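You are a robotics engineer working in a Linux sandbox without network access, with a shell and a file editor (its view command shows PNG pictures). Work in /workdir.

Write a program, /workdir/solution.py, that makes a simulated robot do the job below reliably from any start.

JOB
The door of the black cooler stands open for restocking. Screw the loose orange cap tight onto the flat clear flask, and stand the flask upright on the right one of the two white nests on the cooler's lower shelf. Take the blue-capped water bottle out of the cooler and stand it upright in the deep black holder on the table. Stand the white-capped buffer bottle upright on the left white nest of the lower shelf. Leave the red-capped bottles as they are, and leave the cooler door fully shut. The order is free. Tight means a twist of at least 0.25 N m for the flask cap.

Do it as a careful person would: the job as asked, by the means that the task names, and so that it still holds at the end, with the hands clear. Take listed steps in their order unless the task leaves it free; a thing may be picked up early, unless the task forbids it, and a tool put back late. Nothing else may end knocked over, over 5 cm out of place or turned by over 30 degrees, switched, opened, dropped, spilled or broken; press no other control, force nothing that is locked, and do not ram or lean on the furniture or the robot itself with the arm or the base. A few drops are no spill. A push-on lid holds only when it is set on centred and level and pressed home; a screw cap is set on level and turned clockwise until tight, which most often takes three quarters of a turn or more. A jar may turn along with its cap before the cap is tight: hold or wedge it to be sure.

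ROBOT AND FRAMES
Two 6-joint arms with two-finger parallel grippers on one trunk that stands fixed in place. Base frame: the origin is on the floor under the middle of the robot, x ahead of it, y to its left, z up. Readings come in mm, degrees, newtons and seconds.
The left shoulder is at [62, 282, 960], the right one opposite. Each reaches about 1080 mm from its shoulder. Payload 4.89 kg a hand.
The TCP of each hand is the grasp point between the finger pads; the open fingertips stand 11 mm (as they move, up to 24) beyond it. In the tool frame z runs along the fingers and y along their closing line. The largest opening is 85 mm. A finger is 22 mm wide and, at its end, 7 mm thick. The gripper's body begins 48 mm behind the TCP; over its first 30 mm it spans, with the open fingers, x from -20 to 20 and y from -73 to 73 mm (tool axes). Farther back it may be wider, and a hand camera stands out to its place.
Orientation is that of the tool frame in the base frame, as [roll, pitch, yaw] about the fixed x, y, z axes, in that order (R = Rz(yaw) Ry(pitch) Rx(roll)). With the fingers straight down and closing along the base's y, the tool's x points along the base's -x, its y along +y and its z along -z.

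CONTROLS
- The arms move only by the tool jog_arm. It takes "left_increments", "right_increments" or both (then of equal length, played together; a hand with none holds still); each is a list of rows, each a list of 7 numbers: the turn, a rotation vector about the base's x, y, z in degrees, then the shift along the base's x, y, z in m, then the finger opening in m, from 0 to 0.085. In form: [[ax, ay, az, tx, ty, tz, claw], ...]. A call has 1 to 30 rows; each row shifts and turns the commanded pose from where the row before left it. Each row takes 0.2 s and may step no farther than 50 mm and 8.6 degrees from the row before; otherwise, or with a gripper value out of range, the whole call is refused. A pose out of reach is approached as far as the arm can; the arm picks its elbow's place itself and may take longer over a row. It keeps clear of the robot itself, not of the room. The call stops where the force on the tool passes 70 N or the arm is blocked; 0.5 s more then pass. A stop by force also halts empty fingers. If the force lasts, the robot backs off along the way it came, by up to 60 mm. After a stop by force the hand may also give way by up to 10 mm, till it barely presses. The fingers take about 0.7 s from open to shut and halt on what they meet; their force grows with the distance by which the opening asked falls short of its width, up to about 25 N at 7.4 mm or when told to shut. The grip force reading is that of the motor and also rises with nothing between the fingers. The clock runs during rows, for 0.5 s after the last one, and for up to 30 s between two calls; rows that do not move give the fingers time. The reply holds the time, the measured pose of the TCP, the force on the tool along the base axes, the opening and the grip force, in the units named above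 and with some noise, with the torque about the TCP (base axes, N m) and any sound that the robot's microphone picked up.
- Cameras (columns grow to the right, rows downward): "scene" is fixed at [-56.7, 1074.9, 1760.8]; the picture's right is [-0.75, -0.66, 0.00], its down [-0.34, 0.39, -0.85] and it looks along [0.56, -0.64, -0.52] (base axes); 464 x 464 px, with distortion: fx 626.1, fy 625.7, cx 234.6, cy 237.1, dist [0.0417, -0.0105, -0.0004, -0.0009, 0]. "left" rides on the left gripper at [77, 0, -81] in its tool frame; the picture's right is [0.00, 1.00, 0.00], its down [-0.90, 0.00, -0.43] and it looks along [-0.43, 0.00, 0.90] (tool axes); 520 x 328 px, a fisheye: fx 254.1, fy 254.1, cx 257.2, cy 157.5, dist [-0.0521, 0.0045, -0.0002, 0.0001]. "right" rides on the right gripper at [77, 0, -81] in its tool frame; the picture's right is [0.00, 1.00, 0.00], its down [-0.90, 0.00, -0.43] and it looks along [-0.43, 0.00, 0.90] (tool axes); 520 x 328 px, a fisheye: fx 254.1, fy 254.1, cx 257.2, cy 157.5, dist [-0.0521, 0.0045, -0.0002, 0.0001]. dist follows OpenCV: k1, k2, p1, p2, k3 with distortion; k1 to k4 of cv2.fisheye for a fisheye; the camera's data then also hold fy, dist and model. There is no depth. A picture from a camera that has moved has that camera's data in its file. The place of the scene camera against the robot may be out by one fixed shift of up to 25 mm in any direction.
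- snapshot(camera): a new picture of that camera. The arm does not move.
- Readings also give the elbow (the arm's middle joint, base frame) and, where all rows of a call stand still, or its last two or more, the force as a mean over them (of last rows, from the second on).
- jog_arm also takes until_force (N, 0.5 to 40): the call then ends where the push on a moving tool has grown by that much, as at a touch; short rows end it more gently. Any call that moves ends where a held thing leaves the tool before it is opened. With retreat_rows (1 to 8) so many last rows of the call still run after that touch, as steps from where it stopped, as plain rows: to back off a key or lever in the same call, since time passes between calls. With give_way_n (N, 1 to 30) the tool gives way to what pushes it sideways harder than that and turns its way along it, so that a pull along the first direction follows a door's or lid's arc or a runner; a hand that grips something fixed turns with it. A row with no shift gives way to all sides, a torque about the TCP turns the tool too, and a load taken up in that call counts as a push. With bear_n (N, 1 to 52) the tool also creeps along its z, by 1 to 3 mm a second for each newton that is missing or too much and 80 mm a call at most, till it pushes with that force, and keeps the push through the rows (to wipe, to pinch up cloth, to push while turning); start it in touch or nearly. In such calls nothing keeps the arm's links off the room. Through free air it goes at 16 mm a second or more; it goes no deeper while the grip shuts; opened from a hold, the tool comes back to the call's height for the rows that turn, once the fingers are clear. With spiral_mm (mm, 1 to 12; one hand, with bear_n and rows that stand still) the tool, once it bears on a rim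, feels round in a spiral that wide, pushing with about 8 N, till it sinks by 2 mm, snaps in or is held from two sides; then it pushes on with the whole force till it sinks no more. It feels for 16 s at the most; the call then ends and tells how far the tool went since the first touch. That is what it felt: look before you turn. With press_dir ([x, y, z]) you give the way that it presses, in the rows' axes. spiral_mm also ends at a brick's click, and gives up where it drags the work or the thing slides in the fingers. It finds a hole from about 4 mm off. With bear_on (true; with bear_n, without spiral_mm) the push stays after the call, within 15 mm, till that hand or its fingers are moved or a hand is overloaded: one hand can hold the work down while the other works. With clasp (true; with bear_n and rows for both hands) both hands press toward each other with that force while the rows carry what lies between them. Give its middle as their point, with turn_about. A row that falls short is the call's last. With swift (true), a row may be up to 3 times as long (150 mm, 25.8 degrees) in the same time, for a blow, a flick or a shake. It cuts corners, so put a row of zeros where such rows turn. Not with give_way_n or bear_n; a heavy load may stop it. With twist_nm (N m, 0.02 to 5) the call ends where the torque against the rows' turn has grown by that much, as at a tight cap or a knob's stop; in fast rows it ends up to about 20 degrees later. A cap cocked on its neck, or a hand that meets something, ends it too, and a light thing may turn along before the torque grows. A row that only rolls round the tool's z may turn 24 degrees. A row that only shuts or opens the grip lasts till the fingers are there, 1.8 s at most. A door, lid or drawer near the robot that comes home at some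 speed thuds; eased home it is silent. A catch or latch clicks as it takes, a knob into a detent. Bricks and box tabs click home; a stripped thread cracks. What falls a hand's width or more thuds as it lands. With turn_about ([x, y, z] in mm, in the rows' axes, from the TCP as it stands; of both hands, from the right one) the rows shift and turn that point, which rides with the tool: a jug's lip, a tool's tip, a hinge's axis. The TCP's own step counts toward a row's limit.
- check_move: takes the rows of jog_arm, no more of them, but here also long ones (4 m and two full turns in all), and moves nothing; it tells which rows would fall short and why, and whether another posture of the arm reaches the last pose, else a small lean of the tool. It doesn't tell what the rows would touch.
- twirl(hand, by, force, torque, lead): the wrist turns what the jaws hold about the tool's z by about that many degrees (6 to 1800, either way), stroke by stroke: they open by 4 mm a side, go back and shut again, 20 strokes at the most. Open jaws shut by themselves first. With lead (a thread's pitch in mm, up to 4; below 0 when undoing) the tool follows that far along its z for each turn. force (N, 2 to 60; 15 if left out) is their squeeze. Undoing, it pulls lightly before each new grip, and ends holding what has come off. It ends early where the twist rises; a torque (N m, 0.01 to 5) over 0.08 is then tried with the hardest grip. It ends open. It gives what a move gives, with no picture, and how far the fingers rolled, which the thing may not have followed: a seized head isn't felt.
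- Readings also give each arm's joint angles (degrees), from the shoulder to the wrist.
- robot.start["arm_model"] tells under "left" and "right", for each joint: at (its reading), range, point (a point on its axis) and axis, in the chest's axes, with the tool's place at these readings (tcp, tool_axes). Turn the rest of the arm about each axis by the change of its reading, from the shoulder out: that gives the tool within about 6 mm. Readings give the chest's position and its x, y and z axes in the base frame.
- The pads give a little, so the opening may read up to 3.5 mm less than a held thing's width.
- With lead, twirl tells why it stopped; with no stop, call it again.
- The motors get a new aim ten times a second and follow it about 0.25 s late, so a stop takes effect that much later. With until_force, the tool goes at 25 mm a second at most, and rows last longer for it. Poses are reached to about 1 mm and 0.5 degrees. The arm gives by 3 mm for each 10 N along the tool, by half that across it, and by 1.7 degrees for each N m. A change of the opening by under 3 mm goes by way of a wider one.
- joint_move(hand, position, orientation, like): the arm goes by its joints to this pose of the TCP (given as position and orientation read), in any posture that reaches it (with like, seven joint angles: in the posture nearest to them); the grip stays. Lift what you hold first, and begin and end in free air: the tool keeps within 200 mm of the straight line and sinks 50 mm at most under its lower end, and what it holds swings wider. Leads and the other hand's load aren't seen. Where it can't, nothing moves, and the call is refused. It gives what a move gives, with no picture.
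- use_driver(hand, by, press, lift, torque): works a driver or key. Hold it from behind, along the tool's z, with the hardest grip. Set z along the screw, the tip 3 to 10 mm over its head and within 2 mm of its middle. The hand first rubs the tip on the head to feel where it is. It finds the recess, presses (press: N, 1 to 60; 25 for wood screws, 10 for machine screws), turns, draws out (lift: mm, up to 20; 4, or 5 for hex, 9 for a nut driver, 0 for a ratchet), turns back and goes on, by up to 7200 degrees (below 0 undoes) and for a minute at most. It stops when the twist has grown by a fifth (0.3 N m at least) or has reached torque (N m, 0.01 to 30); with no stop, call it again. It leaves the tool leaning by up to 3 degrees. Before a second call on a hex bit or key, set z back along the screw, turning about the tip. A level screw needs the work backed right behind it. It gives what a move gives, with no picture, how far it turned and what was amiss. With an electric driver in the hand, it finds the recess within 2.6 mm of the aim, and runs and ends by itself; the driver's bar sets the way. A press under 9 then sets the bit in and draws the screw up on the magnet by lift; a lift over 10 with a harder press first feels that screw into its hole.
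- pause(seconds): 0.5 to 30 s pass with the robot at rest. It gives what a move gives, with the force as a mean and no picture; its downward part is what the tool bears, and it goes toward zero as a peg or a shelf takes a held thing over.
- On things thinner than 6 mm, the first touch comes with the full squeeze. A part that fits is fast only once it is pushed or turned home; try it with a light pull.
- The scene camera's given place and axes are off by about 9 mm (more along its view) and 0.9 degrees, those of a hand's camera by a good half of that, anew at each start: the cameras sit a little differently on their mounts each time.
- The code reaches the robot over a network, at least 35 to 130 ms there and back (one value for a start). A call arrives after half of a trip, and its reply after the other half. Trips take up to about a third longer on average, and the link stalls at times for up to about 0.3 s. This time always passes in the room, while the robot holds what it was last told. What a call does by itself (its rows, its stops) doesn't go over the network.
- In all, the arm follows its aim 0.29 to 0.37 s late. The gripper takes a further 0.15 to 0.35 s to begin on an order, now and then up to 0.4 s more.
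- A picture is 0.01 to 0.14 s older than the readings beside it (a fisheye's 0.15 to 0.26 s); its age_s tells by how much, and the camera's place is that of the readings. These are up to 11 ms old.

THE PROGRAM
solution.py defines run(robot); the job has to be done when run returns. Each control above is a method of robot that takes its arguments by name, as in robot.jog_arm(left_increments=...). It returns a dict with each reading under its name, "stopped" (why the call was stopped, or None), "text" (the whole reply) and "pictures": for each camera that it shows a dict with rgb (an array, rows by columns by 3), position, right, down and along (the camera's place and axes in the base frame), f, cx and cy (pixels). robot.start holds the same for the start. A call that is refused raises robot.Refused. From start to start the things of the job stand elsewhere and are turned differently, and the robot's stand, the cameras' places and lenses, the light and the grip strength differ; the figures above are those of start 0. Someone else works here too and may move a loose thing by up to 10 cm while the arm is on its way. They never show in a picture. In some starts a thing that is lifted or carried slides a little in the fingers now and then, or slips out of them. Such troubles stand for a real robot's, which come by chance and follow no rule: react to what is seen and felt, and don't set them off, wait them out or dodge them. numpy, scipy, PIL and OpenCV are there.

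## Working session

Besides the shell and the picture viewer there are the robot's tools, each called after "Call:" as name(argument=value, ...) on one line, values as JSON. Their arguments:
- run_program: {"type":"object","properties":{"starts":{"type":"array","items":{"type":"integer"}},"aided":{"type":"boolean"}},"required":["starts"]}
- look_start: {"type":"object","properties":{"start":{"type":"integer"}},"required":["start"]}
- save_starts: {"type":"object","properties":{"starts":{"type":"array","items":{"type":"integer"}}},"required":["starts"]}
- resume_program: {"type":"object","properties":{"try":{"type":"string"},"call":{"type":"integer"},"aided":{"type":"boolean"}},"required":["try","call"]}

Start 0 reads:
t: 0.0
left_position: [374.2, 291.5, 1293.3]
left_orientation: [-180.0, 0.0, 180.0]
left_ft_force: [0.2, -0.4, -0.6]
left_ft_torque: [0.0, -0.02, -0.03]
left_width: 85.0
left_finger_force: 0.0
left_joint angles: [-1.0, -19.2, 0.0, 82.9, 63.7, 90.0, -1.0]
left_elbow: [-79.5, 410.0, 1363.0]
right_position: [485.4, -437.2, 1229.5]
right_orientation: [-179.9, 0.0, -180.0]
right_ft_force: [-0.6, 0.1, -0.7]
right_ft_torque: [0.01, 0.0, 0.01]
right_width: 85.0
right_finger_force: 0.0
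right_joint angles: [-20.6, -10.4, 0.0, 86.6, 76.3, 90.1, -20.6]
right_elbow: [-10.3, -383.2, 1376.4]
chest position: [-0.0, -0.1, 960.0]
chest axes: [[1.0, 0.0, 0.0], [0.0, 1.0, 0.0], [0.0, 0.0, 1.0]]
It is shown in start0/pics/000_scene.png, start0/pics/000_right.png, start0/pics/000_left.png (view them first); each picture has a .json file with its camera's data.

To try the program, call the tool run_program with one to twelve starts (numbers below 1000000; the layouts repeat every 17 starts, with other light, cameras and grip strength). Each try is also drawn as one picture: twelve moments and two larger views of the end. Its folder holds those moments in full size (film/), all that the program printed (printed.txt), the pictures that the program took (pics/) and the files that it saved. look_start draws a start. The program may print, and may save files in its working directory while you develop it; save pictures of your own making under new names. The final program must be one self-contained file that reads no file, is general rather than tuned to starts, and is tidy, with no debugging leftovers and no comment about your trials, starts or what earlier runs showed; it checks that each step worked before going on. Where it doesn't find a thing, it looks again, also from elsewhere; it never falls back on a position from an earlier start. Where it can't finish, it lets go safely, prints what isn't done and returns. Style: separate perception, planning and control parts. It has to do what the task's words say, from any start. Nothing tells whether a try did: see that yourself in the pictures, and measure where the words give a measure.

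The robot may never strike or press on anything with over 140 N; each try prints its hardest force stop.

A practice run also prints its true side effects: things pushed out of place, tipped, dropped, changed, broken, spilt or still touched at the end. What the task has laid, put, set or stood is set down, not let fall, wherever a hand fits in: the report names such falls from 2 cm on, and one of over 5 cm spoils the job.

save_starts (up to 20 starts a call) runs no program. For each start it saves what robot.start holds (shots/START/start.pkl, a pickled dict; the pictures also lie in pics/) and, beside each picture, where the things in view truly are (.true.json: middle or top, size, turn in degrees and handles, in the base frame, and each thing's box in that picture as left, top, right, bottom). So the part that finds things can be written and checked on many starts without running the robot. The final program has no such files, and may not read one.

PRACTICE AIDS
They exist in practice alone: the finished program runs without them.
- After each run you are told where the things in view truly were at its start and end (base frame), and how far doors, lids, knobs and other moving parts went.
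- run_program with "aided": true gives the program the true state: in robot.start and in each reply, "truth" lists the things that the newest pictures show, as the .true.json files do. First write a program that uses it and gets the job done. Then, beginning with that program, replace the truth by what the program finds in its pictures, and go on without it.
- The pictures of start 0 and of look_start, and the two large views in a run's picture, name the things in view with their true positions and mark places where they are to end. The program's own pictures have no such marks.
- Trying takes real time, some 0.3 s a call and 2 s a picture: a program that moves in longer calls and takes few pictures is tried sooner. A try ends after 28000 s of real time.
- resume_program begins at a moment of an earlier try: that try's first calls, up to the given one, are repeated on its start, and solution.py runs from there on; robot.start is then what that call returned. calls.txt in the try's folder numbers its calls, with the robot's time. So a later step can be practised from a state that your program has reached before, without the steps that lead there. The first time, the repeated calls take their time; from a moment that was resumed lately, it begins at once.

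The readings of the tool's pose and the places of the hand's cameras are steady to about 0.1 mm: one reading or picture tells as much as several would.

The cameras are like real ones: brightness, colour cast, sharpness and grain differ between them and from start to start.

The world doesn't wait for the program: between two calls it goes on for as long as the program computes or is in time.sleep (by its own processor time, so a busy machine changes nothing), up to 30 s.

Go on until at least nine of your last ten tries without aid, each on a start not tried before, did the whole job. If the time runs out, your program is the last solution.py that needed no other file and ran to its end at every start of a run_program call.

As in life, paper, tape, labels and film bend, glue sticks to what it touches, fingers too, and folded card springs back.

```bash
cd /workdir; ls -laR . | head -50; cat start0/pics/*.json; nproc; free -g; python3 -c "import cv2, scipy, numpy; print(cv2.__version__, scipy.__version__, numpy.__version__)"; pip list 2>/dev/null
```

```text
.:
total 16
drwxr-xr-x  4 agent agent 4096 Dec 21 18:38 .
drwxr-xr-x 22 root  root  4096 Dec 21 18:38 ..
drwxr-xr-x  2 agent agent 4096 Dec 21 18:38 pics
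drwxr-xr-x  3 agent agent 4096 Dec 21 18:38 start0

./pics:
total 8
drwxr-xr-x 2 agent agent 4096 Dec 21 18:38 .
drwxr-xr-x 4 agent agent 4096 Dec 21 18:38 ..

./start0:
total 12
drwxr-xr-x 3 agent agent 4096 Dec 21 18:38 .
drwxr-xr-x 4 agent agent 4096 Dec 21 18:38 ..
drwxr-xr-x 2 agent agent 4096 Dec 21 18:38 pics

./start0/pics:
total 676
drwxr-xr-x 2 agent agent   4096 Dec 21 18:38 .
drwxr-xr-x 3 agent agent   4096 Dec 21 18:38 ..
-rw-r--r-- 1 agent agent    272 Jan  1  1970 000_left.json
-rw-r--r-- 1 agent agent 221036 Jan  1  1970 000_left.png
-rw-r--r-- 1 agent agent    273 Jan  1  1970 000_right.json
-rw-r--r-- 1 agent agent 192192 Jan  1  1970 000_right.png
-rw-r--r-- 1 agent agent    277 Jan  1  1970 000_scene.json
-rw-r--r-- 1 agent agent 257142 Jan  1  1970 000_scene.png
{"position": [298.0, 291.9, 1373.7], "right": [-0.0004, 1.0, -0.0018], "down": [0.9024, 0.0012, 0.4309], "along": [0.4309, -0.0014, -0.9024], "f": 254.1, "cx": 257.2, "cy": 157.5, "fy": 254.1, "dist": [-0.0521, 0.0045, -0.0002, 0.0001], "model": "fisheye", "age_s": 0.248}{"position": [408.3, -437.6, 1310.8], "right": [-0.0004, 1.0, -0.0041], "down": [0.9021, 0.0021, 0.4314], "along": [0.4314, -0.0035, -0.9021], "f": 254.1, "cx": 257.2, "cy": 157.5, "fy": 254.1, "dist": [-0.0521, 0.0045, -0.0002, 0.0001], "model": "fisheye", "age_s": 0.162}{"position": [-56.7, 1074.9, 1760.8], "right": [-0.7508, -0.6605, 0.0], "down": [-0.3447, 0.3918, -0.853], "along": [0.5634, -0.6405, -0.5219], "f": 626.1, "cx": 234.6, "cy": 237.1, "fy": 625.7, "dist": [0.0417, -0.0105, -0.0004, -0.0009, 0], "model": "radial", "age_s": 0.047}2
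               total        used        free      shared  buff/cache   available
Mem:               3           0           3           0           0           3
Swap:              0           0           0
4.12.0 1.16.1 2.3.5
```

View /workdir/start0/pics/000_scene.png

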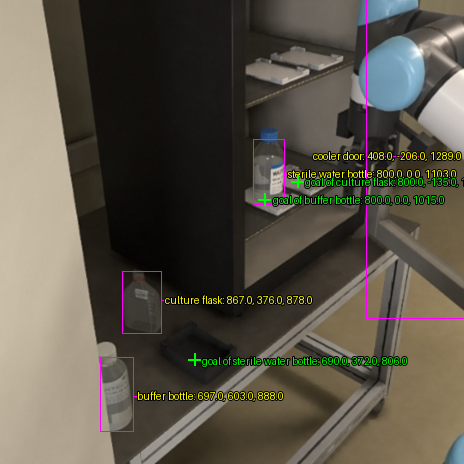

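View /workdir/start0/pics/000_right.png

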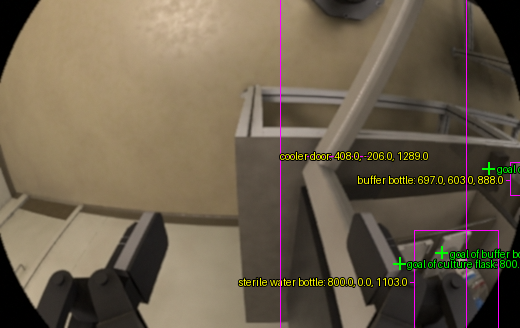

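View /workdir/start0/pics/000_left.png

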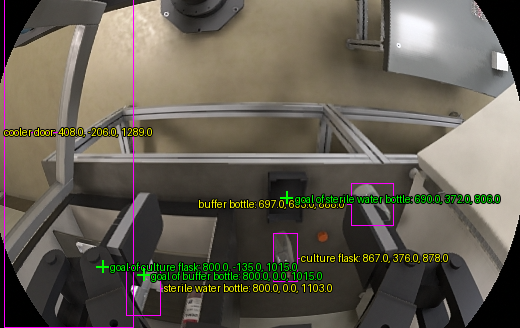

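Call:
save_starts(starts=[0,1,2,3,4,5,6,7,8,9,10,11,12,13,14,15,16])

```text
shots/0: start.pkl, pics/000_scene.true.json, pics/000_right.true.json, pics/000_left.true.json
shots/1: start.pkl, pics/000_scene.true.json, pics/000_right.true.json, pics/000_left.true.json
shots/2: start.pkl, pics/000_scene.true.json, pics/000_right.true.json, pics/000_left.true.json
shots/3: start.pkl, pics/000_scene.true.json, pics/000_right.true.json, pics/000_left.true.json
shots/4: start.pkl, pics/000_scene.true.json, pics/000_right.true.json, pics/000_left.true.json
shots/5: start.pkl, pics/000_scene.true.json, pics/000_right.true.json, pics/000_left.true.json
shots/6: start.pkl, pics/000_scene.true.json, pics/000_right.true.json, pics/000_left.true.json
shots/7: start.pkl, pics/000_scene.true.json, pics/000_right.true.json, pics/000_left.true.json
shots/8: start.pkl, pics/000_scene.true.json, pics/000_right.true.json, pics/000_left.true.json
shots/9: start.pkl, pics/000_scene.true.json, pics/000_right.true.json, pics/000_left.true.json
shots/10: start.pkl, pics/000_scene.true.json, pics/000_right.true.json, pics/000_left.true.json
shots/11: start.pkl, pics/000_scene.true.json, pics/000_right.true.json, pics/000_left.true.json
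shots/12: start.pkl, pics/000_scene.true.json, pics/000_right.true.json, pics/000_left.true.json
shots/13: start.pkl, pics/000_scene.true.json, pics/000_right.true.json, pics/000_left.true.json
shots/14: start.pkl, pics/000_scene.true.json, pics/000_right.true.json, pics/000_left.true.json
shots/15: start.pkl, pics/000_scene.true.json, pics/000_right.true.json, pics/000_left.true.json
shots/16: start.pkl, pics/000_scene.true.json, pics/000_right.true.json, pics/000_left.true.json
```

Call:
look_start(start=1)

```text
t: 0.0
left_position: [353.0, 316.8, 1329.6]
left_orientation: [-180.0, 0.0, -180.0]
left_ft_force: [-0.2, 0.4, 0.3]
left_ft_torque: [0.03, -0.01, -0.01]
left_width: 85.5
left_finger_force: 0.1
left_joint angles: [-6.2, -20.5, 0.0, 77.5, 57.0, 90.0, -6.2]
left_elbow: [-84.4, 394.1, 1357.9]
right_position: [485.3, -437.4, 1229.7]
right_orientation: [-180.0, 0.0, -180.0]
right_ft_force: [-0.7, -0.1, -0.2]
right_ft_torque: [-0.02, 0.0, 0.0]
right_width: 85.1
right_finger_force: 0.0
right_joint angles: [-20.7, -10.4, 0.0, 86.6, 76.2, 90.0, -20.7]
right_elbow: [-9.6, -384.3, 1375.3]
chest position: [0.0, -0.1, 960.0]
chest axes: [[1.0, 0.0, 0.0], [0.0, 1.0, 0.0], [0.0, 0.0, 1.0]]
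pictures: runs/002_start1/pics/000_scene.png, runs/002_start1/pics/000_right.png, runs/002_start1/pics/000_left.png
```

```bash
cd /workdir; cat shots/0/pics/*.true.json; echo; python3 -c "
import pickle,pprint
s=pickle.load(open('shots/0/start.pkl','rb'))
for k,v in s.items():
    if k=='pictures':
        for c,p in v.items(): print(c,{a:(b if a!='rgb' else b.shape) for a,b in p.items()})
    else: print(k,repr(v))
"; ls shots/0 shots/0/pics
```

```text
{"time_s": 0.0, "things": [{"name": "culture flask", "centre": [867.0, 376.0, 878.0], "size": [82.0, 39.0, 156.0], "yaw": 23.0, "tilt": 0, "foot_top_z": [800.0, 956.0], "box": [273, 233, 297, 281]}, {"name": "lower right cooler nest", "top": [800.0, -135.0, 1015.0], "size": [88.0, 130.0], "yaw": -90.0}, {"name": "sterile water bottle", "centre": [800.0, 0.0, 1103.0], "size": [74.0, 74.0, 176.0], "yaw": -90.0, "tilt": 0, "foot_top_z": [1015.0, 1191.0], "box": [126, 267, 160, 315]}, {"name": "deep plate holder seat", "top": [690.0, 372.0, 806.0], "size": [88.0, 130.0], "yaw": -90.0}, {"name": "buffer bottle", "centre": [697.0, 603.0, 888.0], "size": [74.0, 74.0, 176.0], "yaw": 81.0, "tilt": 0, "foot_top_z": [800.0, 976.0], "box": [351, 183, 393, 225]}, {"name": "lower left cooler nest", "top": [800.0, 0.0, 1015.0], "size": [88.0, 130.0], "yaw": -90.0}, {"name": "cooler door", "centre": [408.0, -206.0, 1289.0], "handles": [[165.0, -147.0, 960.0]], "moves": "turns", "axis": [0.0, 0.0, 1.0], "pivot": [666.0, -341.0, 0.0], "now": 65.0, "shut_open": [0.0, 120.0], "box": [4, -60, 133, 327]}]}{"time_s": 0.0, "things": [{"name": "culture flask", "centre": [867.0, 376.0, 878.0], "size": [82.0, 39.0, 156.0], "yaw": 23.0, "tilt": 0, "foot_top_z": [800.0, 956.0]}, {"name": "lower right cooler nest", "top": [800.0, -135.0, 1015.0],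 "size": [88.0, 130.0], "yaw": -90.0}, {"name": "sterile water bottle", "centre": [800.0, 0.0, 1103.0], "size": [74.0, 74.0, 176.0], "yaw": -90.0, "tilt": 0, "foot_top_z": [1015.0, 1191.0], "box": [414, 230, 498, 330]}, {"name": "deep plate holder seat", "top": [690.0, 372.0, 806.0], "size": [88.0, 130.0], "yaw": -90.0}, {"name": "buffer bottle", "centre": [697.0, 603.0, 888.0], "size": [74.0, 74.0, 176.0], "yaw": 81.0, "tilt": 0, "foot_top_z": [800.0, 976.0], "box": [510, 162, 528, 195]}, {"name": "lower left cooler nest", "top": [800.0, 0.0, 1015.0], "size": [88.0, 130.0], "yaw": -90.0}, {"name": "cooler door", "centre": [408.0, -206.0, 1289.0], "handles": [[165.0, -147.0, 960.0]], "moves": "turns", "axis": [0.0, 0.0, 1.0], "pivot": [666.0, -341.0, 0.0], "now": 65.0, "shut_open": [0.0, 120.0], "box": [280, -113, 466, 428]}]}{"time_s": 0.0, "things": [{"name": "culture flask", "centre": [867.0, 376.0, 878.0], "size": [82.0, 39.0, 156.0], "yaw": 23.0, "tilt": 0, "foot_top_z": [800.0, 956.0], "box": [122, 271, 161, 333]}, {"name": "lower right cooler nest", "top": [800.0, -135.0, 1015.0], "size": [88.0, 130.0], "yaw": -90.0}, {"name": "sterile water bottle", "centre": [800.0, 0.0, 1103.0], "size": [74.0, 74.0, 176.0], "yaw": -90.0, "tilt": 0, "foot_top_z": [1015.0, 1191.0], "box": [253, 139, 284, 204]}, {"name": "deep plate holder seat", "top": [690.0, 372.0, 806.0], "size": [88.0, 130.0], "yaw": -90.0}, {"name": "buffer bottle", "centre": [697.0, 603.0, 888.0], "size": [74.0, 74.0, 176.0], "yaw": 81.0, "tilt": 0, "foot_top_z": [800.0, 976.0], "box": [100, 357, 133, 431]}, {"name": "lower left cooler nest", "top": [800.0, 0.0, 1015.0], "size": [88.0, 130.0], "yaw": -90.0}, {"name": "cooler door", "centre": [408.0, -206.0, 1289.0], "handles": [[165.0, -147.0, 960.0]], "moves":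 "turns", "axis": [0.0, 0.0, 1.0], "pivot": [666.0, -341.0, 0.0], "now": 65.0, "shut_open": [0.0, 120.0], "box": [366, -2, 474, 318]}]}
stopped None
text 't: 0.0\nleft_position: [374.2, 291.5, 1293.3]\nleft_orientation: [-180.0, 0.0, 180.0]\nleft_ft_force: [0.2, -0.4, -0.6]\nleft_ft_torque: [0.0, -0.02, -0.03]\nleft_width: 85.0\nleft_finger_force: 0.0\nleft_joint angles: [-1.0, -19.2, 0.0, 82.9, 63.7, 90.0, -1.0]\nleft_elbow: [-79.5, 410.0, 1363.0]\nright_position: [485.4, -437.2, 1229.5]\nright_orientation: [-179.9, 0.0, -180.0]\nright_ft_force: [-0.6, 0.1, -0.7]\nright_ft_torque: [0.01, 0.0, 0.01]\nright_width: 85.0\nright_finger_force: 0.0\nright_joint angles: [-20.6, -10.4, 0.0, 86.6, 76.3, 90.1, -20.6]\nright_elbow: [-10.3, -383.2, 1376.4]\nchest position: [-0.0, -0.1, 960.0]\nchest axes: [[1.0, 0.0, 0.0], [0.0, 1.0, 0.0], [0.0, 0.0, 1.0]]'
t 0.0
left_position [374.2, 291.5, 1293.3]
left_orientation [-180.0, 0.0, 180.0]
left_ft_force [0.2, -0.4, -0.6]
left_ft_torque [0.0, -0.02, -0.03]
left_width 85.0
left_finger_force 0.0
left_joint angles [-1.0, -19.2, 0.0, 82.9, 63.7, 90.0, -1.0]
left_elbow [-79.5, 410.0, 1363.0]
right_position [485.4, -437.2, 1229.5]
right_orientation [-179.9, 0.0, -180.0]
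right_ft_force [-0.6, 0.1, -0.7]
right_ft_torque [0.01, 0.0, 0.01]
right_width 85.0
right_finger_force 0.0
right_joint angles [-20.6, -10.4, 0.0, 86.6, 76.3, 90.1, -20.6]
right_elbow [-10.3, -383.2, 1376.4]
chest position [-0.0, -0.1, 960.0]
chest axes [[1.0, 0.0, 0.0], [0.0, 1.0, 0.0], [0.0, 0.0, 1.0]]
scene {'position': array([ -56.7, 1074.9, 1760.8]), 'right': array([-0.7508, -0.6605,  0.    ]), 'down': array([-0.3447,  0.3918, -0.853 ]), 'along': array([ 0.5634, -0.6405, -0.5219]), 'f': 626.1, 'cx': 234.6, 'cy': 237.1, 'fy': 625.7, 'dist': array([ 0.0417, -0.0105, -0.0004, -0.0009,  0.    ]), 'model': 'radial', 'age_s': 0.047, 'rgb': (464, 464, 3)}
right {'position': array([ 408.3, -437.6, 1310.8]), 'right': array([-4.0e-04,  1.0e+00, -4.1e-03]), 'down': array([0.9021, 0.0021, 0.4314]), 'along': array([ 0.4314, -0.0035, -0.9021]), 'f': 254.1, 'cx': 257.2, 'cy': 157.5, 'fy': 254.1, 'dist': array([-0.0521,  0.0045, -0.0002,  0.0001]), 'model': 'fisheye', 'age_s': 0.162, 'rgb': (328, 520, 3)}
left {'position': array([ 298. ,  291.9, 1373.7]), 'right': array([-4.0e-04,  1.0e+00, -1.8e-03]), 'down': array([0.9024, 0.0012, 0.4309]), 'along': array([ 0.4309, -0.0014, -0.9024]), 'f': 254.1, 'cx': 257.2, 'cy': 157.5, 'fy': 254.1, 'dist': array([-0.0521,  0.0045, -0.0002,  0.0001]), 'model': 'fisheye', 'age_s': 0.248, 'rgb': (328, 520, 3)}
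arm_model {'left': {'at': [-1.0, -19.16, 0.0, 82.85, 63.69, 90.0, -1.0], 'range': [[-170.0, 170.0], [-95.0, 112.0], [0.0, 0.0], [2.0, 164.0], [-66.0, 273.0], [-170.0, 170.0], [-175.0, 175.0]], 'point': [[60.0, 420.0, 0.0], [62.4, 282.0, 0.0], [62.4, 282.0, 0.0], [-79.4, 410.6, 401.5], [272.0, 416.7, 575.2], [274.2, 289.7, 575.2], [374.2, 291.5, 475.2]], 'axis': [[0.0, 0.0, -1.0], [-0.0175, 0.9998, 0.0], [0.0, 0.0, 0.0], [-0.0175, 0.9998, 0.0], [0.0175, -0.9998, 0.0], [0.9998, 0.0175, 0.0], [0.0, 0.0, 1.0]], 'slides': [False, False, False, False, False, False, False], 'tcp': [374.2, 291.5, 333.2], 'tool_axes': [[-1.0, 0.0, 0.0], [0.0, 1.0, 0.0], [0.0, 0.0, -1.0]]}, 'right': {'at': [-20.61, -10.42, 0.0, 86.63, 76.29, 90.1, -20.62], 'range': [[-170.0, 170.0], [-95.0, 112.0], [0.0, 0.0], [2.0, 164.0], [-66.0, 273.0], [-170.0, 170.0], [-175.0, 175.0]], 'point': [[60.0, -420.0, 0.0], [108.6, -290.8, 0.0], [108.6, -290.8, 0.0], [-9.5, -386.4, 418.0], [346.9, -520.4, 511.4], [391.6, -401.5, 511.4], [485.3, -436.9, 411.6]], 'axis': [[0.0, 0.0, 1.0], [0.3519, 0.936, 0.0], [0.0, 0.0, 0.0], [0.3519, 0.936, 0.0], [-0.3519, -0.936, 0.0], [-0.936, 0.3519, -0.0015], [0.0008, -0.0022, -1.0]], 'slides': [False, False, False, False, False, False, False], 'tcp': [485.4, -437.2, 269.6], 'tool_axes': [[-1.0, -0.0002, -0.0008], [-0.0002, 1.0, -0.0022], [0.0008, -0.0022, -1.0]]}}
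shots/0:
pics
start.pkl

shots/0/pics:
000_left.json
000_left.png
000_left.true.json
000_right.json
000_right.png
000_right.true.json
000_scene.json
000_scene.png
000_scene.true.json
```

```bash
cd /workdir; cat > summ.py <<'E'
import json,pickle,glob,numpy as np,cv2
for i in range(17):
    s=pickle.load(open(f'shots/{i}/start.pkl','rb'))
    th={}
    for c in ['scene','left','right']:
        for t in json.load(open(f'shots/{i}/pics/000_{c}.true.json'))['things']:
            th[t['name']]=t
    print('---',i,'L',s['left_position'],s['left_orientation'],'R',s['right_position'],s['right_orientation'],'cam',s['pictures']['scene']['position'],s['pictures']['scene']['f'],s['pictures']['scene']['rgb'].shape,s['pictures']['left']['f'],s['pictures']['left']['rgb'].shape, s['pictures']['left']['model'])
    for n in sorted(th):
        t=dict(th[n]);t.pop('name');t.pop('box',0);t.pop('tilt',0);t.pop('moves',0);t.pop('axis',0)
        print('   ',n,t)
E
python3 summ.py
python3 - <<'E'
import pickle,numpy as np,cv2
for c in ['scene','left','right']:
    ims=[]
    for i in range(17):
        s=pickle.load(open(f'/workdir/shots/{i}/start.pkl','rb'))
        im=np.ascontiguousarray(s['pictures'][c]['rgb'][:,:,::-1])
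        im=cv2.resize(im,(464,464) if c=='scene' else (520,328))
        cv2.putText(im,str(i),(5,25),0,0.8,(0,255,255),2)
        ims.append(im)
    ims+= [np.zeros_like(ims[0])]*1
    for k in range(2):
        g=np.vstack([np.hstack(ims[k*9+r*3:k*9+r*3+3]) for r in range(3)])
        cv2.imwrite(f'/workdir/pics/m_{c}{k}.png',g)
E
```

```text
--- 0 L [374.2, 291.5, 1293.3] [-180.0, 0.0, 180.0] R [485.4, -437.2, 1229.5] [-179.9, 0.0, -180.0] cam [ -56.7 1074.9 1760.8] 626.1 (464, 464, 3) 254.1 (328, 520, 3) fisheye
    buffer bottle {'centre': [697.0, 603.0, 888.0], 'size': [74.0, 74.0, 176.0], 'yaw': 81.0, 'foot_top_z': [800.0, 976.0]}
    cooler door {'centre': [408.0, -206.0, 1289.0], 'handles': [[165.0, -147.0, 960.0]], 'pivot': [666.0, -341.0, 0.0], 'now': 65.0, 'shut_open': [0.0, 120.0]}
    culture flask {'centre': [867.0, 376.0, 878.0], 'size': [82.0, 39.0, 156.0], 'yaw': 23.0, 'foot_top_z': [800.0, 956.0]}
    deep plate holder seat {'top': [690.0, 372.0, 806.0], 'size': [88.0, 130.0], 'yaw': -90.0}
    lower left cooler nest {'top': [800.0, 0.0, 1015.0], 'size': [88.0, 130.0], 'yaw': -90.0}
    lower right cooler nest {'top': [800.0, -135.0, 1015.0], 'size': [88.0, 130.0], 'yaw': -90.0}
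    sterile water bottle {'centre': [800.0, 0.0, 1103.0], 'size': [74.0, 74.0, 176.0], 'yaw': -90.0, 'foot_top_z': [1015.0, 1191.0]}
--- 1 L [353.0, 316.8, 1329.6] [-180.0, 0.0, -180.0] R [485.3, -437.4, 1229.7] [-180.0, 0.0, -180.0] cam [ 226.2  763.4 1714.7] 474.4 (464, 464, 3) 254.1 (328, 520, 3) fisheye
    buffer bottle {'centre': [662.0, 561.0, 888.0], 'size': [74.0, 74.0, 176.0], 'yaw': 44.0, 'foot_top_z': [800.0, 976.0]}
    cooler door {'centre': [408.0, -206.0, 1289.0], 'handles': [[165.0, -147.0, 960.0]], 'pivot': [666.0, -341.0, 0.0], 'now': 65.0, 'shut_open': [0.0, 120.0]}
    culture flask {'centre': [874.0, 411.0, 878.0], 'size': [82.0, 39.0, 156.0], 'yaw': -88.0, 'foot_top_z': [800.0, 956.0]}
    deep plate holder seat {'top': [690.0, 346.0, 806.0], 'size': [88.0, 130.0], 'yaw': -90.0}
    lower left cooler nest {'top': [800.0, 0.0, 1015.0], 'size': [88.0, 130.0], 'yaw': -90.0}
    lower right cooler nest {'top': [800.0, -135.0, 1015.0], 'size': [88.0, 130.0], 'yaw': -90.0}
    sterile water bottle {'centre': [800.0, 0.0, 1103.0], 'size': [74.0, 74.0, 176.0], 'yaw': -90.0, 'foot_top_z': [1015.0, 1191.0]}
--- 2 L [433.8, 355.0, 1281.2] [-180.0, 0.0, -180.0] R [485.2, -437.2, 1229.6] [180.0, 0.0, 180.0] cam [ 290.2  823.2 1711.3] 468.9 (464, 464, 3) 254.1 (328, 520, 3) fisheye
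    buffer bottle {'centre': [739.0, 611.0, 888.0], 'size': [74.0, 74.0, 176.0], 'yaw': 4.0, 'foot_top_z': [800.0, 976.0]}
    cooler door {'centre': [408.0, -206.0, 1289.0], 'handles': [[165.0, -147.0, 960.0]], 'pivot': [666.0, -341.0, 0.0], 'now': 65.0, 'shut_open': [0.0, 120.0]}
    culture flask {'centre': [883.0, 433.0, 878.0], 'size': [82.0, 39.0, 156.0], 'yaw': -3.0, 'foot_top_z': [800.0, 956.0]}
    deep plate holder seat {'top': [690.0, 357.0, 806.0], 'size': [88.0, 130.0], 'yaw': -90.0}
    lower left cooler nest {'top': [800.0, 0.0, 1015.0], 'size': [88.0, 130.0], 'yaw': -90.0}
    lower right cooler nest {'top': [800.0, -135.0, 1015.0], 'size': [88.0, 130.0], 'yaw': -90.0}
    sterile water bottle {'centre': [800.0, 0.0, 1103.0], 'size': [74.0, 74.0, 176.0], 'yaw': -90.0, 'foot_top_z': [1015.0, 1191.0]}
--- 3 L [462.3, 477.0, 1257.8] [179.9, 0.0, 180.0] R [383.4, -281.8, 1229.5] [-180.0, 0.0, -180.0] cam [  16.2   11.5 1475.2] 207.7 (464, 464, 3) 254.1 (328, 520, 3) fisheye
    buffer bottle {'centre': [739.0, 720.0, 888.0], 'size': [74.0, 74.0, 176.0], 'yaw': -1.0, 'foot_top_z': [800.0, 976.0]}
    cooler door {'centre': [408.0, -156.0, 1289.0], 'handles': [[165.0, -97.0, 960.0]], 'pivot': [666.0, -291.0, 0.0], 'now': 65.0, 'shut_open': [0.0, 120.0]}
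    culture flask {'centre': [842.0, 416.0, 878.0], 'size': [82.0, 39.0, 156.0], 'yaw': -65.0, 'foot_top_z': [800.0, 956.0]}
    deep plate holder seat {'top': [690.0, 520.0, 806.0], 'size': [88.0, 130.0], 'yaw': -90.0}
    lower left cooler nest {'top': [800.0, 50.0, 1015.0], 'size': [88.0, 130.0], 'yaw': -90.0}
    lower right cooler nest {'top': [800.0, -85.0, 1015.0], 'size': [88.0, 130.0], 'yaw': -90.0}
    sterile water bottle {'centre': [819.0, 46.0, 1103.0], 'size': [74.0, 74.0, 176.0], 'yaw': -54.0, 'foot_top_z': [1015.0, 1191.0]}
--- 4 L [371.3, 295.1, 1314.3] [180.0, 0.0, 180.0] R [512.6, -281.8, 1229.4] [-180.0, 0.0, 180.0] cam [  99.4  862.5 2092.6] 577.1 (464, 464, 3) 254.1 (328, 520, 3) fisheye
    buffer bottle {'centre': [826.0, 648.0, 888.0], 'size': [74.0, 74.0, 176.0], 'yaw': -179.0, 'foot_top_z': [800.0, 976.0]}
    cooler door {'centre': [458.0, -156.0, 1289.0], 'handles': [[215.0, -97.0, 960.0]], 'pivot': [716.0, -291.0, 0.0], 'now': 65.0, 'shut_open': [0.0, 120.0]}
    culture flask {'centre': [909.0, 485.0, 878.0], 'size': [82.0, 39.0, 156.0], 'yaw': 3.0, 'foot_top_z': [800.0, 956.0]}
    deep plate holder seat {'top': [740.0, 386.0, 806.0], 'size': [88.0, 130.0], 'yaw': -90.0}
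    lower left cooler nest {'top': [850.0, 50.0, 1015.0], 'size': [88.0, 130.0], 'yaw': -90.0}
    lower right cooler nest {'top': [850.0, -85.0, 1015.0], 'size': [88.0, 130.0], 'yaw': -90.0}
    sterile water bottle {'centre': [850.0, 50.0, 1103.0], 'size': [74.0, 74.0, 176.0], 'yaw': -90.0, 'foot_top_z': [1015.0, 1191.0]}
--- 5 L [373.9, 291.9, 1331.9] [-180.0, 0.0, 180.0] R [485.3, -437.2, 1229.7] [-180.0, 0.0, 180.0] cam [ -82.   692.  1644.9] 381.8 (464, 464, 3) 254.1 (328, 520, 3) fisheye
    buffer bottle {'centre': [700.0, 654.0, 888.0], 'size': [74.0, 74.0, 176.0], 'yaw': -48.0, 'foot_top_z': [800.0, 976.0]}
    cooler door {'centre': [408.0, -206.0, 1289.0], 'handles': [[165.0, -147.0, 960.0]], 'pivot': [666.0, -341.0, 0.0], 'now': 65.0, 'shut_open': [0.0, 120.0]}
    culture flask {'centre': [884.0, 418.0, 878.0], 'size': [82.0, 39.0, 156.0], 'yaw': 86.0, 'foot_top_z': [800.0, 956.0]}
    deep plate holder seat {'top': [722.0, 420.0, 806.0], 'size': [88.0, 130.0], 'yaw': -90.0}
    lower left cooler nest {'top': [800.0, 0.0, 1015.0], 'size': [88.0, 130.0], 'yaw': -90.0}
    lower right cooler nest {'top': [800.0, -135.0, 1015.0], 'size': [88.0, 130.0], 'yaw': -90.0}
    sterile water bottle {'centre': [800.0, 0.0, 1103.0], 'size': [74.0, 74.0, 176.0], 'yaw': -90.0, 'foot_top_z': [1015.0, 1191.0]}
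--- 6 L [353.9, 315.7, 1333.3] [-180.0, 0.0, 180.0] R [383.5, -282.1, 1229.5] [180.0, 0.0, -180.0] cam [  13.7   19.1 1473.5] 186.3 (464, 464, 3) 254.1 (328, 520, 3) fisheye
    buffer bottle {'centre': [646.0, 661.0, 888.0], 'size': [74.0, 74.0, 176.0], 'yaw': -40.0, 'foot_top_z': [800.0, 976.0]}
    cooler door {'centre': [408.0, -156.0, 1289.0], 'handles': [[165.0, -97.0, 960.0]], 'pivot': [666.0, -291.0, 0.0], 'now': 65.0, 'shut_open': [0.0, 120.0]}
    culture flask {'centre': [865.0, 456.0, 878.0], 'size': [82.0, 39.0, 156.0], 'yaw': -152.0, 'foot_top_z': [800.0, 956.0]}
    deep plate holder seat {'top': [690.0, 413.0, 806.0], 'size': [88.0, 130.0], 'yaw': -90.0}
    lower left cooler nest {'top': [800.0, 50.0, 1015.0], 'size': [88.0, 130.0], 'yaw': -90.0}
    lower right cooler nest {'top': [800.0, -85.0, 1015.0], 'size': [88.0, 130.0], 'yaw': -90.0}
    sterile water bottle {'centre': [802.0, 32.0, 1103.0], 'size': [74.0, 74.0, 176.0], 'yaw': -10.0, 'foot_top_z': [1015.0, 1191.0]}
--- 7 L [399.3, 393.5, 1290.5] [180.0, 0.0, 180.0] R [383.4, -281.9, 1229.5] [180.0, 0.0, 180.0] cam [-339.   806.1 1227.2] 343.8 (464, 464, 3) 254.1 (328, 520, 3) fisheye
    buffer bottle {'centre': [748.0, 719.0, 888.0], 'size': [74.0, 74.0, 176.0], 'yaw': -101.0, 'foot_top_z': [800.0, 976.0]}
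    cooler door {'centre': [358.0, -156.0, 1289.0], 'handles': [[115.0, -97.0, 960.0]], 'pivot': [616.0, -291.0, 0.0], 'now': 65.0, 'shut_open': [0.0, 120.0]}
    culture flask {'centre': [789.0, 469.0, 878.0], 'size': [82.0, 39.0, 156.0], 'yaw': 74.0, 'foot_top_z': [800.0, 956.0]}
    deep plate holder seat {'top': [640.0, 433.0, 806.0], 'size': [88.0, 130.0], 'yaw': -90.0}
    lower left cooler nest {'top': [750.0, 50.0, 1015.0], 'size': [88.0, 130.0], 'yaw': -90.0}
    lower right cooler nest {'top': [750.0, -85.0, 1015.0], 'size': [88.0, 130.0], 'yaw': -90.0}
    sterile water bottle {'centre': [750.0, 50.0, 1103.0], 'size': [74.0, 74.0, 176.0], 'yaw': -90.0, 'foot_top_z': [1015.0, 1191.0]}
--- 8 L [444.4, 341.5, 1272.1] [180.0, 0.0, -180.0] R [485.4, -437.5, 1229.6] [180.0, 0.0, -180.0] cam [ 242.   738.9 1770.6] 434.8 (464, 464, 3) 254.1 (328, 520, 3) fisheye
    buffer bottle {'centre': [775.0, 564.0, 888.0], 'size': [74.0, 74.0, 176.0], 'yaw': 17.0, 'foot_top_z': [800.0, 976.0]}
    cooler door {'centre': [408.0, -206.0, 1289.0], 'handles': [[165.0, -147.0, 960.0]], 'pivot': [666.0, -341.0, 0.0], 'now': 65.0, 'shut_open': [0.0, 120.0]}
    culture flask {'centre': [819.0, 355.0, 878.0], 'size': [82.0, 39.0, 156.0], 'yaw': 36.0, 'foot_top_z': [800.0, 956.0]}
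    deep plate holder seat {'top': [690.0, 386.0, 806.0], 'size': [88.0, 130.0], 'yaw': -90.0}
    lower left cooler nest {'top': [800.0, 0.0, 1015.0], 'size': [88.0, 130.0], 'yaw': -90.0}
    lower right cooler nest {'top': [800.0, -135.0, 1015.0], 'size': [88.0, 130.0], 'yaw': -90.0}
    sterile water bottle {'centre': [800.0, 0.0, 1103.0], 'size': [74.0, 74.0, 176.0], 'yaw': -90.0, 'foot_top_z': [1015.0, 1191.0]}
--- 9 L [347.0, 323.5, 1315.1] [180.0, 0.0, 180.0] R [383.3, -281.9, 1229.5] [-180.0, 0.0, 180.0] cam [  18.3    2.5 1477.1] 215.8 (464, 464, 3) 254.1 (328, 520, 3) fisheye
    buffer bottle {'centre': [769.0, 606.0, 888.0], 'size': [74.0, 74.0, 176.0], 'yaw': 78.0, 'foot_top_z': [800.0, 976.0]}
    cooler door {'centre': [458.0, -206.0, 1289.0], 'handles': [[215.0, -147.0, 960.0]], 'pivot': [716.0, -341.0, 0.0], 'now': 65.0, 'shut_open': [0.0, 120.0]}
    culture flask {'centre': [900.0, 346.0, 878.0], 'size': [82.0, 39.0, 156.0], 'yaw': -90.0, 'foot_top_z': [800.0, 956.0]}
    deep plate holder seat {'top': [740.0, 386.0, 806.0], 'size': [88.0, 130.0], 'yaw': -90.0}
    lower left cooler nest {'top': [850.0, 0.0, 1015.0], 'size': [88.0, 130.0], 'yaw': -90.0}
    lower right cooler nest {'top': [850.0, -135.0, 1015.0], 'size': [88.0, 130.0], 'yaw': -90.0}
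    sterile water bottle {'centre': [866.0, -1.0, 1103.0], 'size': [74.0, 74.0, 176.0], 'yaw': -23.0, 'foot_top_z': [1015.0, 1191.0]}
--- 10 L [438.9, 348.4, 1252.0] [-180.0, 0.0, 180.0] R [485.4, -437.1, 1229.6] [180.0, 0.0, 180.0] cam [ 367.9  699.6 1890.6] 403.6 (464, 464, 3) 254.1 (328, 520, 3) fisheye
    buffer bottle {'centre': [711.0, 650.0, 888.0], 'size': [74.0, 74.0, 176.0], 'yaw': 145.0, 'foot_top_z': [800.0, 976.0]}
    cooler door {'centre': [408.0, -206.0, 1289.0], 'handles': [[165.0, -147.0, 960.0]], 'pivot': [666.0, -341.0, 0.0], 'now': 65.0, 'shut_open': [0.0, 120.0]}
    culture flask {'centre': [871.0, 388.0, 878.0], 'size': [82.0, 39.0, 156.0], 'yaw': 139.0, 'foot_top_z': [800.0, 956.0]}
    deep plate holder seat {'top': [690.0, 366.0, 806.0], 'size': [88.0, 130.0], 'yaw': -90.0}
    lower left cooler nest {'top': [800.0, 0.0, 1015.0], 'size': [88.0, 130.0], 'yaw': -90.0}
    lower right cooler nest {'top': [800.0, -135.0, 1015.0], 'size': [88.0, 130.0], 'yaw': -90.0}
    sterile water bottle {'centre': [793.0, 18.0, 1103.0], 'size': [74.0, 74.0, 176.0], 'yaw': 5.0, 'foot_top_z': [1015.0, 1191.0]}
--- 11 L [331.7, 339.2, 1343.6] [-180.0, 0.0, 180.0] R [485.2, -437.4, 1229.4] [180.0, 0.0, 180.0] cam [ -55.2  919.1 2015.3] 587.0 (464, 464, 3) 254.1 (328, 520, 3) fisheye
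    buffer bottle {'centre': [777.0, 617.0, 888.0], 'size': [74.0, 74.0, 176.0], 'yaw': -92.0, 'foot_top_z': [800.0, 976.0]}
    cooler door {'centre': [408.0, -206.0, 1289.0], 'handles': [[165.0, -147.0, 960.0]], 'pivot': [666.0, -341.0, 0.0], 'now': 65.0, 'shut_open': [0.0, 120.0]}
    culture flask {'centre': [818.0, 361.0, 878.0], 'size': [82.0, 39.0, 156.0], 'yaw': -9.0, 'foot_top_z': [800.0, 956.0]}
    deep plate holder seat {'top': [690.0, 448.0, 806.0], 'size': [88.0, 130.0], 'yaw': -90.0}
    lower left cooler nest {'top': [800.0, 0.0, 1015.0], 'size': [88.0, 130.0], 'yaw': -90.0}
    lower right cooler nest {'top': [800.0, -135.0, 1015.0], 'size': [88.0, 130.0], 'yaw': -90.0}
    sterile water bottle {'centre': [777.0, -11.0, 1103.0], 'size': [74.0, 74.0, 176.0], 'yaw': -90.0, 'foot_top_z': [1015.0, 1191.0]}
--- 12 L [414.7, 377.1, 1294.9] [-180.0, 0.0, 180.0] R [485.4, -437.3, 1229.4] [180.0, 0.0, 180.0] cam [ 259.   901.  1543.5] 481.9 (464, 464, 3) 254.1 (328, 520, 3) fisheye
    buffer bottle {'centre': [781.0, 560.0, 888.0], 'size': [74.0, 74.0, 176.0], 'yaw': 92.0, 'foot_top_z': [800.0, 976.0]}
    cooler door {'centre': [408.0, -206.0, 1289.0], 'handles': [[165.0, -147.0, 960.0]], 'pivot': [666.0, -341.0, 0.0], 'now': 65.0, 'shut_open': [0.0, 120.0]}
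    culture flask {'centre': [879.0, 402.0, 878.0], 'size': [82.0, 39.0, 156.0], 'yaw': -96.0, 'foot_top_z': [800.0, 956.0]}
    deep plate holder seat {'top': [690.0, 359.0, 806.0], 'size': [88.0, 130.0], 'yaw': -90.0}
    lower left cooler nest {'top': [800.0, 0.0, 1015.0], 'size': [88.0, 130.0], 'yaw': -90.0}
    lower right cooler nest {'top': [800.0, -135.0, 1015.0], 'size': [88.0, 130.0], 'yaw': -90.0}
    sterile water bottle {'centre': [800.0, 0.0, 1103.0], 'size': [74.0, 74.0, 176.0], 'yaw': -90.0, 'foot_top_z': [1015.0, 1191.0]}
--- 13 L [372.0, 294.4, 1315.5] [-180.0, 0.0, -180.0] R [485.3, -437.4, 1229.7] [180.0, 0.0, -180.0] cam [ 311.9  621.1 1862.2] 413.5 (464, 464, 3) 254.1 (328, 520, 3) fisheye
    buffer bottle {'centre': [699.0, 571.0, 888.0], 'size': [74.0, 74.0, 176.0], 'yaw': 63.0, 'foot_top_z': [800.0, 976.0]}
    cooler door {'centre': [408.0, -206.0, 1289.0], 'handles': [[165.0, -147.0, 960.0]], 'pivot': [666.0, -341.0, 0.0], 'now': 65.0, 'shut_open': [0.0, 120.0]}
    culture flask {'centre': [868.0, 415.0, 878.0], 'size': [82.0, 39.0, 156.0], 'yaw': 113.0, 'foot_top_z': [800.0, 956.0]}
    deep plate holder seat {'top': [690.0, 444.0, 806.0], 'size': [88.0, 130.0], 'yaw': -90.0}
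    lower left cooler nest {'top': [800.0, 0.0, 1015.0], 'size': [88.0, 130.0], 'yaw': -90.0}
    lower right cooler nest {'top': [800.0, -135.0, 1015.0], 'size': [88.0, 130.0], 'yaw': -90.0}
    sterile water bottle {'centre': [800.0, 0.0, 1103.0], 'size': [74.0, 74.0, 176.0], 'yaw': -90.0, 'foot_top_z': [1015.0, 1191.0]}
--- 14 L [386.5, 274.8, 1312.0] [-180.0, 0.0, 180.0] R [485.3, -437.2, 1229.7] [-180.0, 0.0, -180.0] cam [ 357.7   86.3 2052.8] 463.7 (464, 464, 3) 254.1 (328, 520, 3) fisheye
    buffer bottle {'centre': [720.0, 621.0, 888.0], 'size': [74.0, 74.0, 176.0], 'yaw': -11.0, 'foot_top_z': [800.0, 976.0]}
    cooler door {'centre': [408.0, -206.0, 1289.0], 'handles': [[165.0, -147.0, 960.0]], 'pivot': [666.0, -341.0, 0.0], 'now': 65.0, 'shut_open': [0.0, 120.0]}
    culture flask {'centre': [885.0, 344.0, 878.0], 'size': [82.0, 39.0, 156.0], 'yaw': 71.0, 'foot_top_z': [800.0, 956.0]}
    deep plate holder seat {'top': [690.0, 385.0, 806.0], 'size': [88.0, 130.0], 'yaw': -90.0}
    lower left cooler nest {'top': [800.0, 0.0, 1015.0], 'size': [88.0, 130.0], 'yaw': -90.0}
    lower right cooler nest {'top': [800.0, -135.0, 1015.0], 'size': [88.0, 130.0], 'yaw': -90.0}
    sterile water bottle {'centre': [784.0, -1.0, 1103.0], 'size': [74.0, 74.0, 176.0], 'yaw': 83.0, 'foot_top_z': [1015.0, 1191.0]}
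--- 15 L [358.2, 311.0, 1314.3] [-180.0, 0.0, -180.0] R [485.3, -437.1, 1229.5] [180.0, 0.0, 180.0] cam [ 435.3  733.5 1851.1] 388.9 (464, 464, 3) 254.1 (328, 520, 3) fisheye
    buffer bottle {'centre': [666.0, 635.0, 888.0], 'size': [74.0, 74.0, 176.0], 'yaw': 85.0, 'foot_top_z': [800.0, 976.0]}
    cooler door {'centre': [408.0, -206.0, 1289.0], 'handles': [[165.0, -147.0, 960.0]], 'pivot': [666.0, -341.0, 0.0], 'now': 65.0, 'shut_open': [0.0, 120.0]}
    culture flask {'centre': [859.0, 373.0, 878.0], 'size': [82.0, 39.0, 156.0], 'yaw': -1.0, 'foot_top_z': [800.0, 956.0]}
    deep plate holder seat {'top': [690.0, 383.0, 806.0], 'size': [88.0, 130.0], 'yaw': -90.0}
    lower left cooler nest {'top': [800.0, 0.0, 1015.0], 'size': [88.0, 130.0], 'yaw': -90.0}
    lower right cooler nest {'top': [800.0, -135.0, 1015.0], 'size': [88.0, 130.0], 'yaw': -90.0}
    sterile water bottle {'centre': [832.0, -7.0, 1103.0], 'size': [74.0, 74.0, 176.0], 'yaw': 175.0, 'foot_top_z': [1015.0, 1191.0]}
--- 16 L [473.5, 464.3, 1244.9] [-180.0, 0.0, 180.0] R [485.3, -437.3, 1229.5] [180.0, 0.0, 180.0] cam [-331.4  799.4 1867. ] 482.2 (464, 464, 3) 254.1 (328, 520, 3) fisheye
    bottle cap {'centre': [788.0, 614.0, 969.0], 'size': [40.0, 40.0, 20.0], 'yaw': 150.0, 'foot_top_z': [959.0, 979.0]}
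    buffer bottle {'centre': [788.0, 614.0, 888.0], 'size': [74.0, 74.0, 176.0], 'yaw': 150.0, 'foot_top_z': [800.0, 976.0]}
    cooler door {'centre': [408.0, -206.0, 1289.0], 'handles': [[165.0, -147.0, 960.0]], 'pivot': [666.0, -341.0, 0.0], 'now': 65.0, 'shut_open': [0.0, 120.0]}
    culture flask {'centre': [878.0, 332.0, 878.0], 'size': [82.0, 39.0, 156.0], 'yaw': -71.0, 'foot_top_z': [800.0, 956.0]}
    deep plate holder seat {'top': [662.0, 420.0, 806.0], 'size': [88.0, 130.0], 'yaw': -90.0}
    lower left cooler nest {'top': [800.0, 0.0, 1015.0], 'size': [88.0, 130.0], 'yaw': -90.0}
    lower right cooler nest {'top': [800.0, -135.0, 1015.0], 'size': [88.0, 130.0], 'yaw': -90.0}
    sterile water bottle {'centre': [824.0, -5.0, 1103.0], 'size': [74.0, 74.0, 176.0], 'yaw': 35.0, 'foot_top_z': [1015.0, 1191.0]}
```

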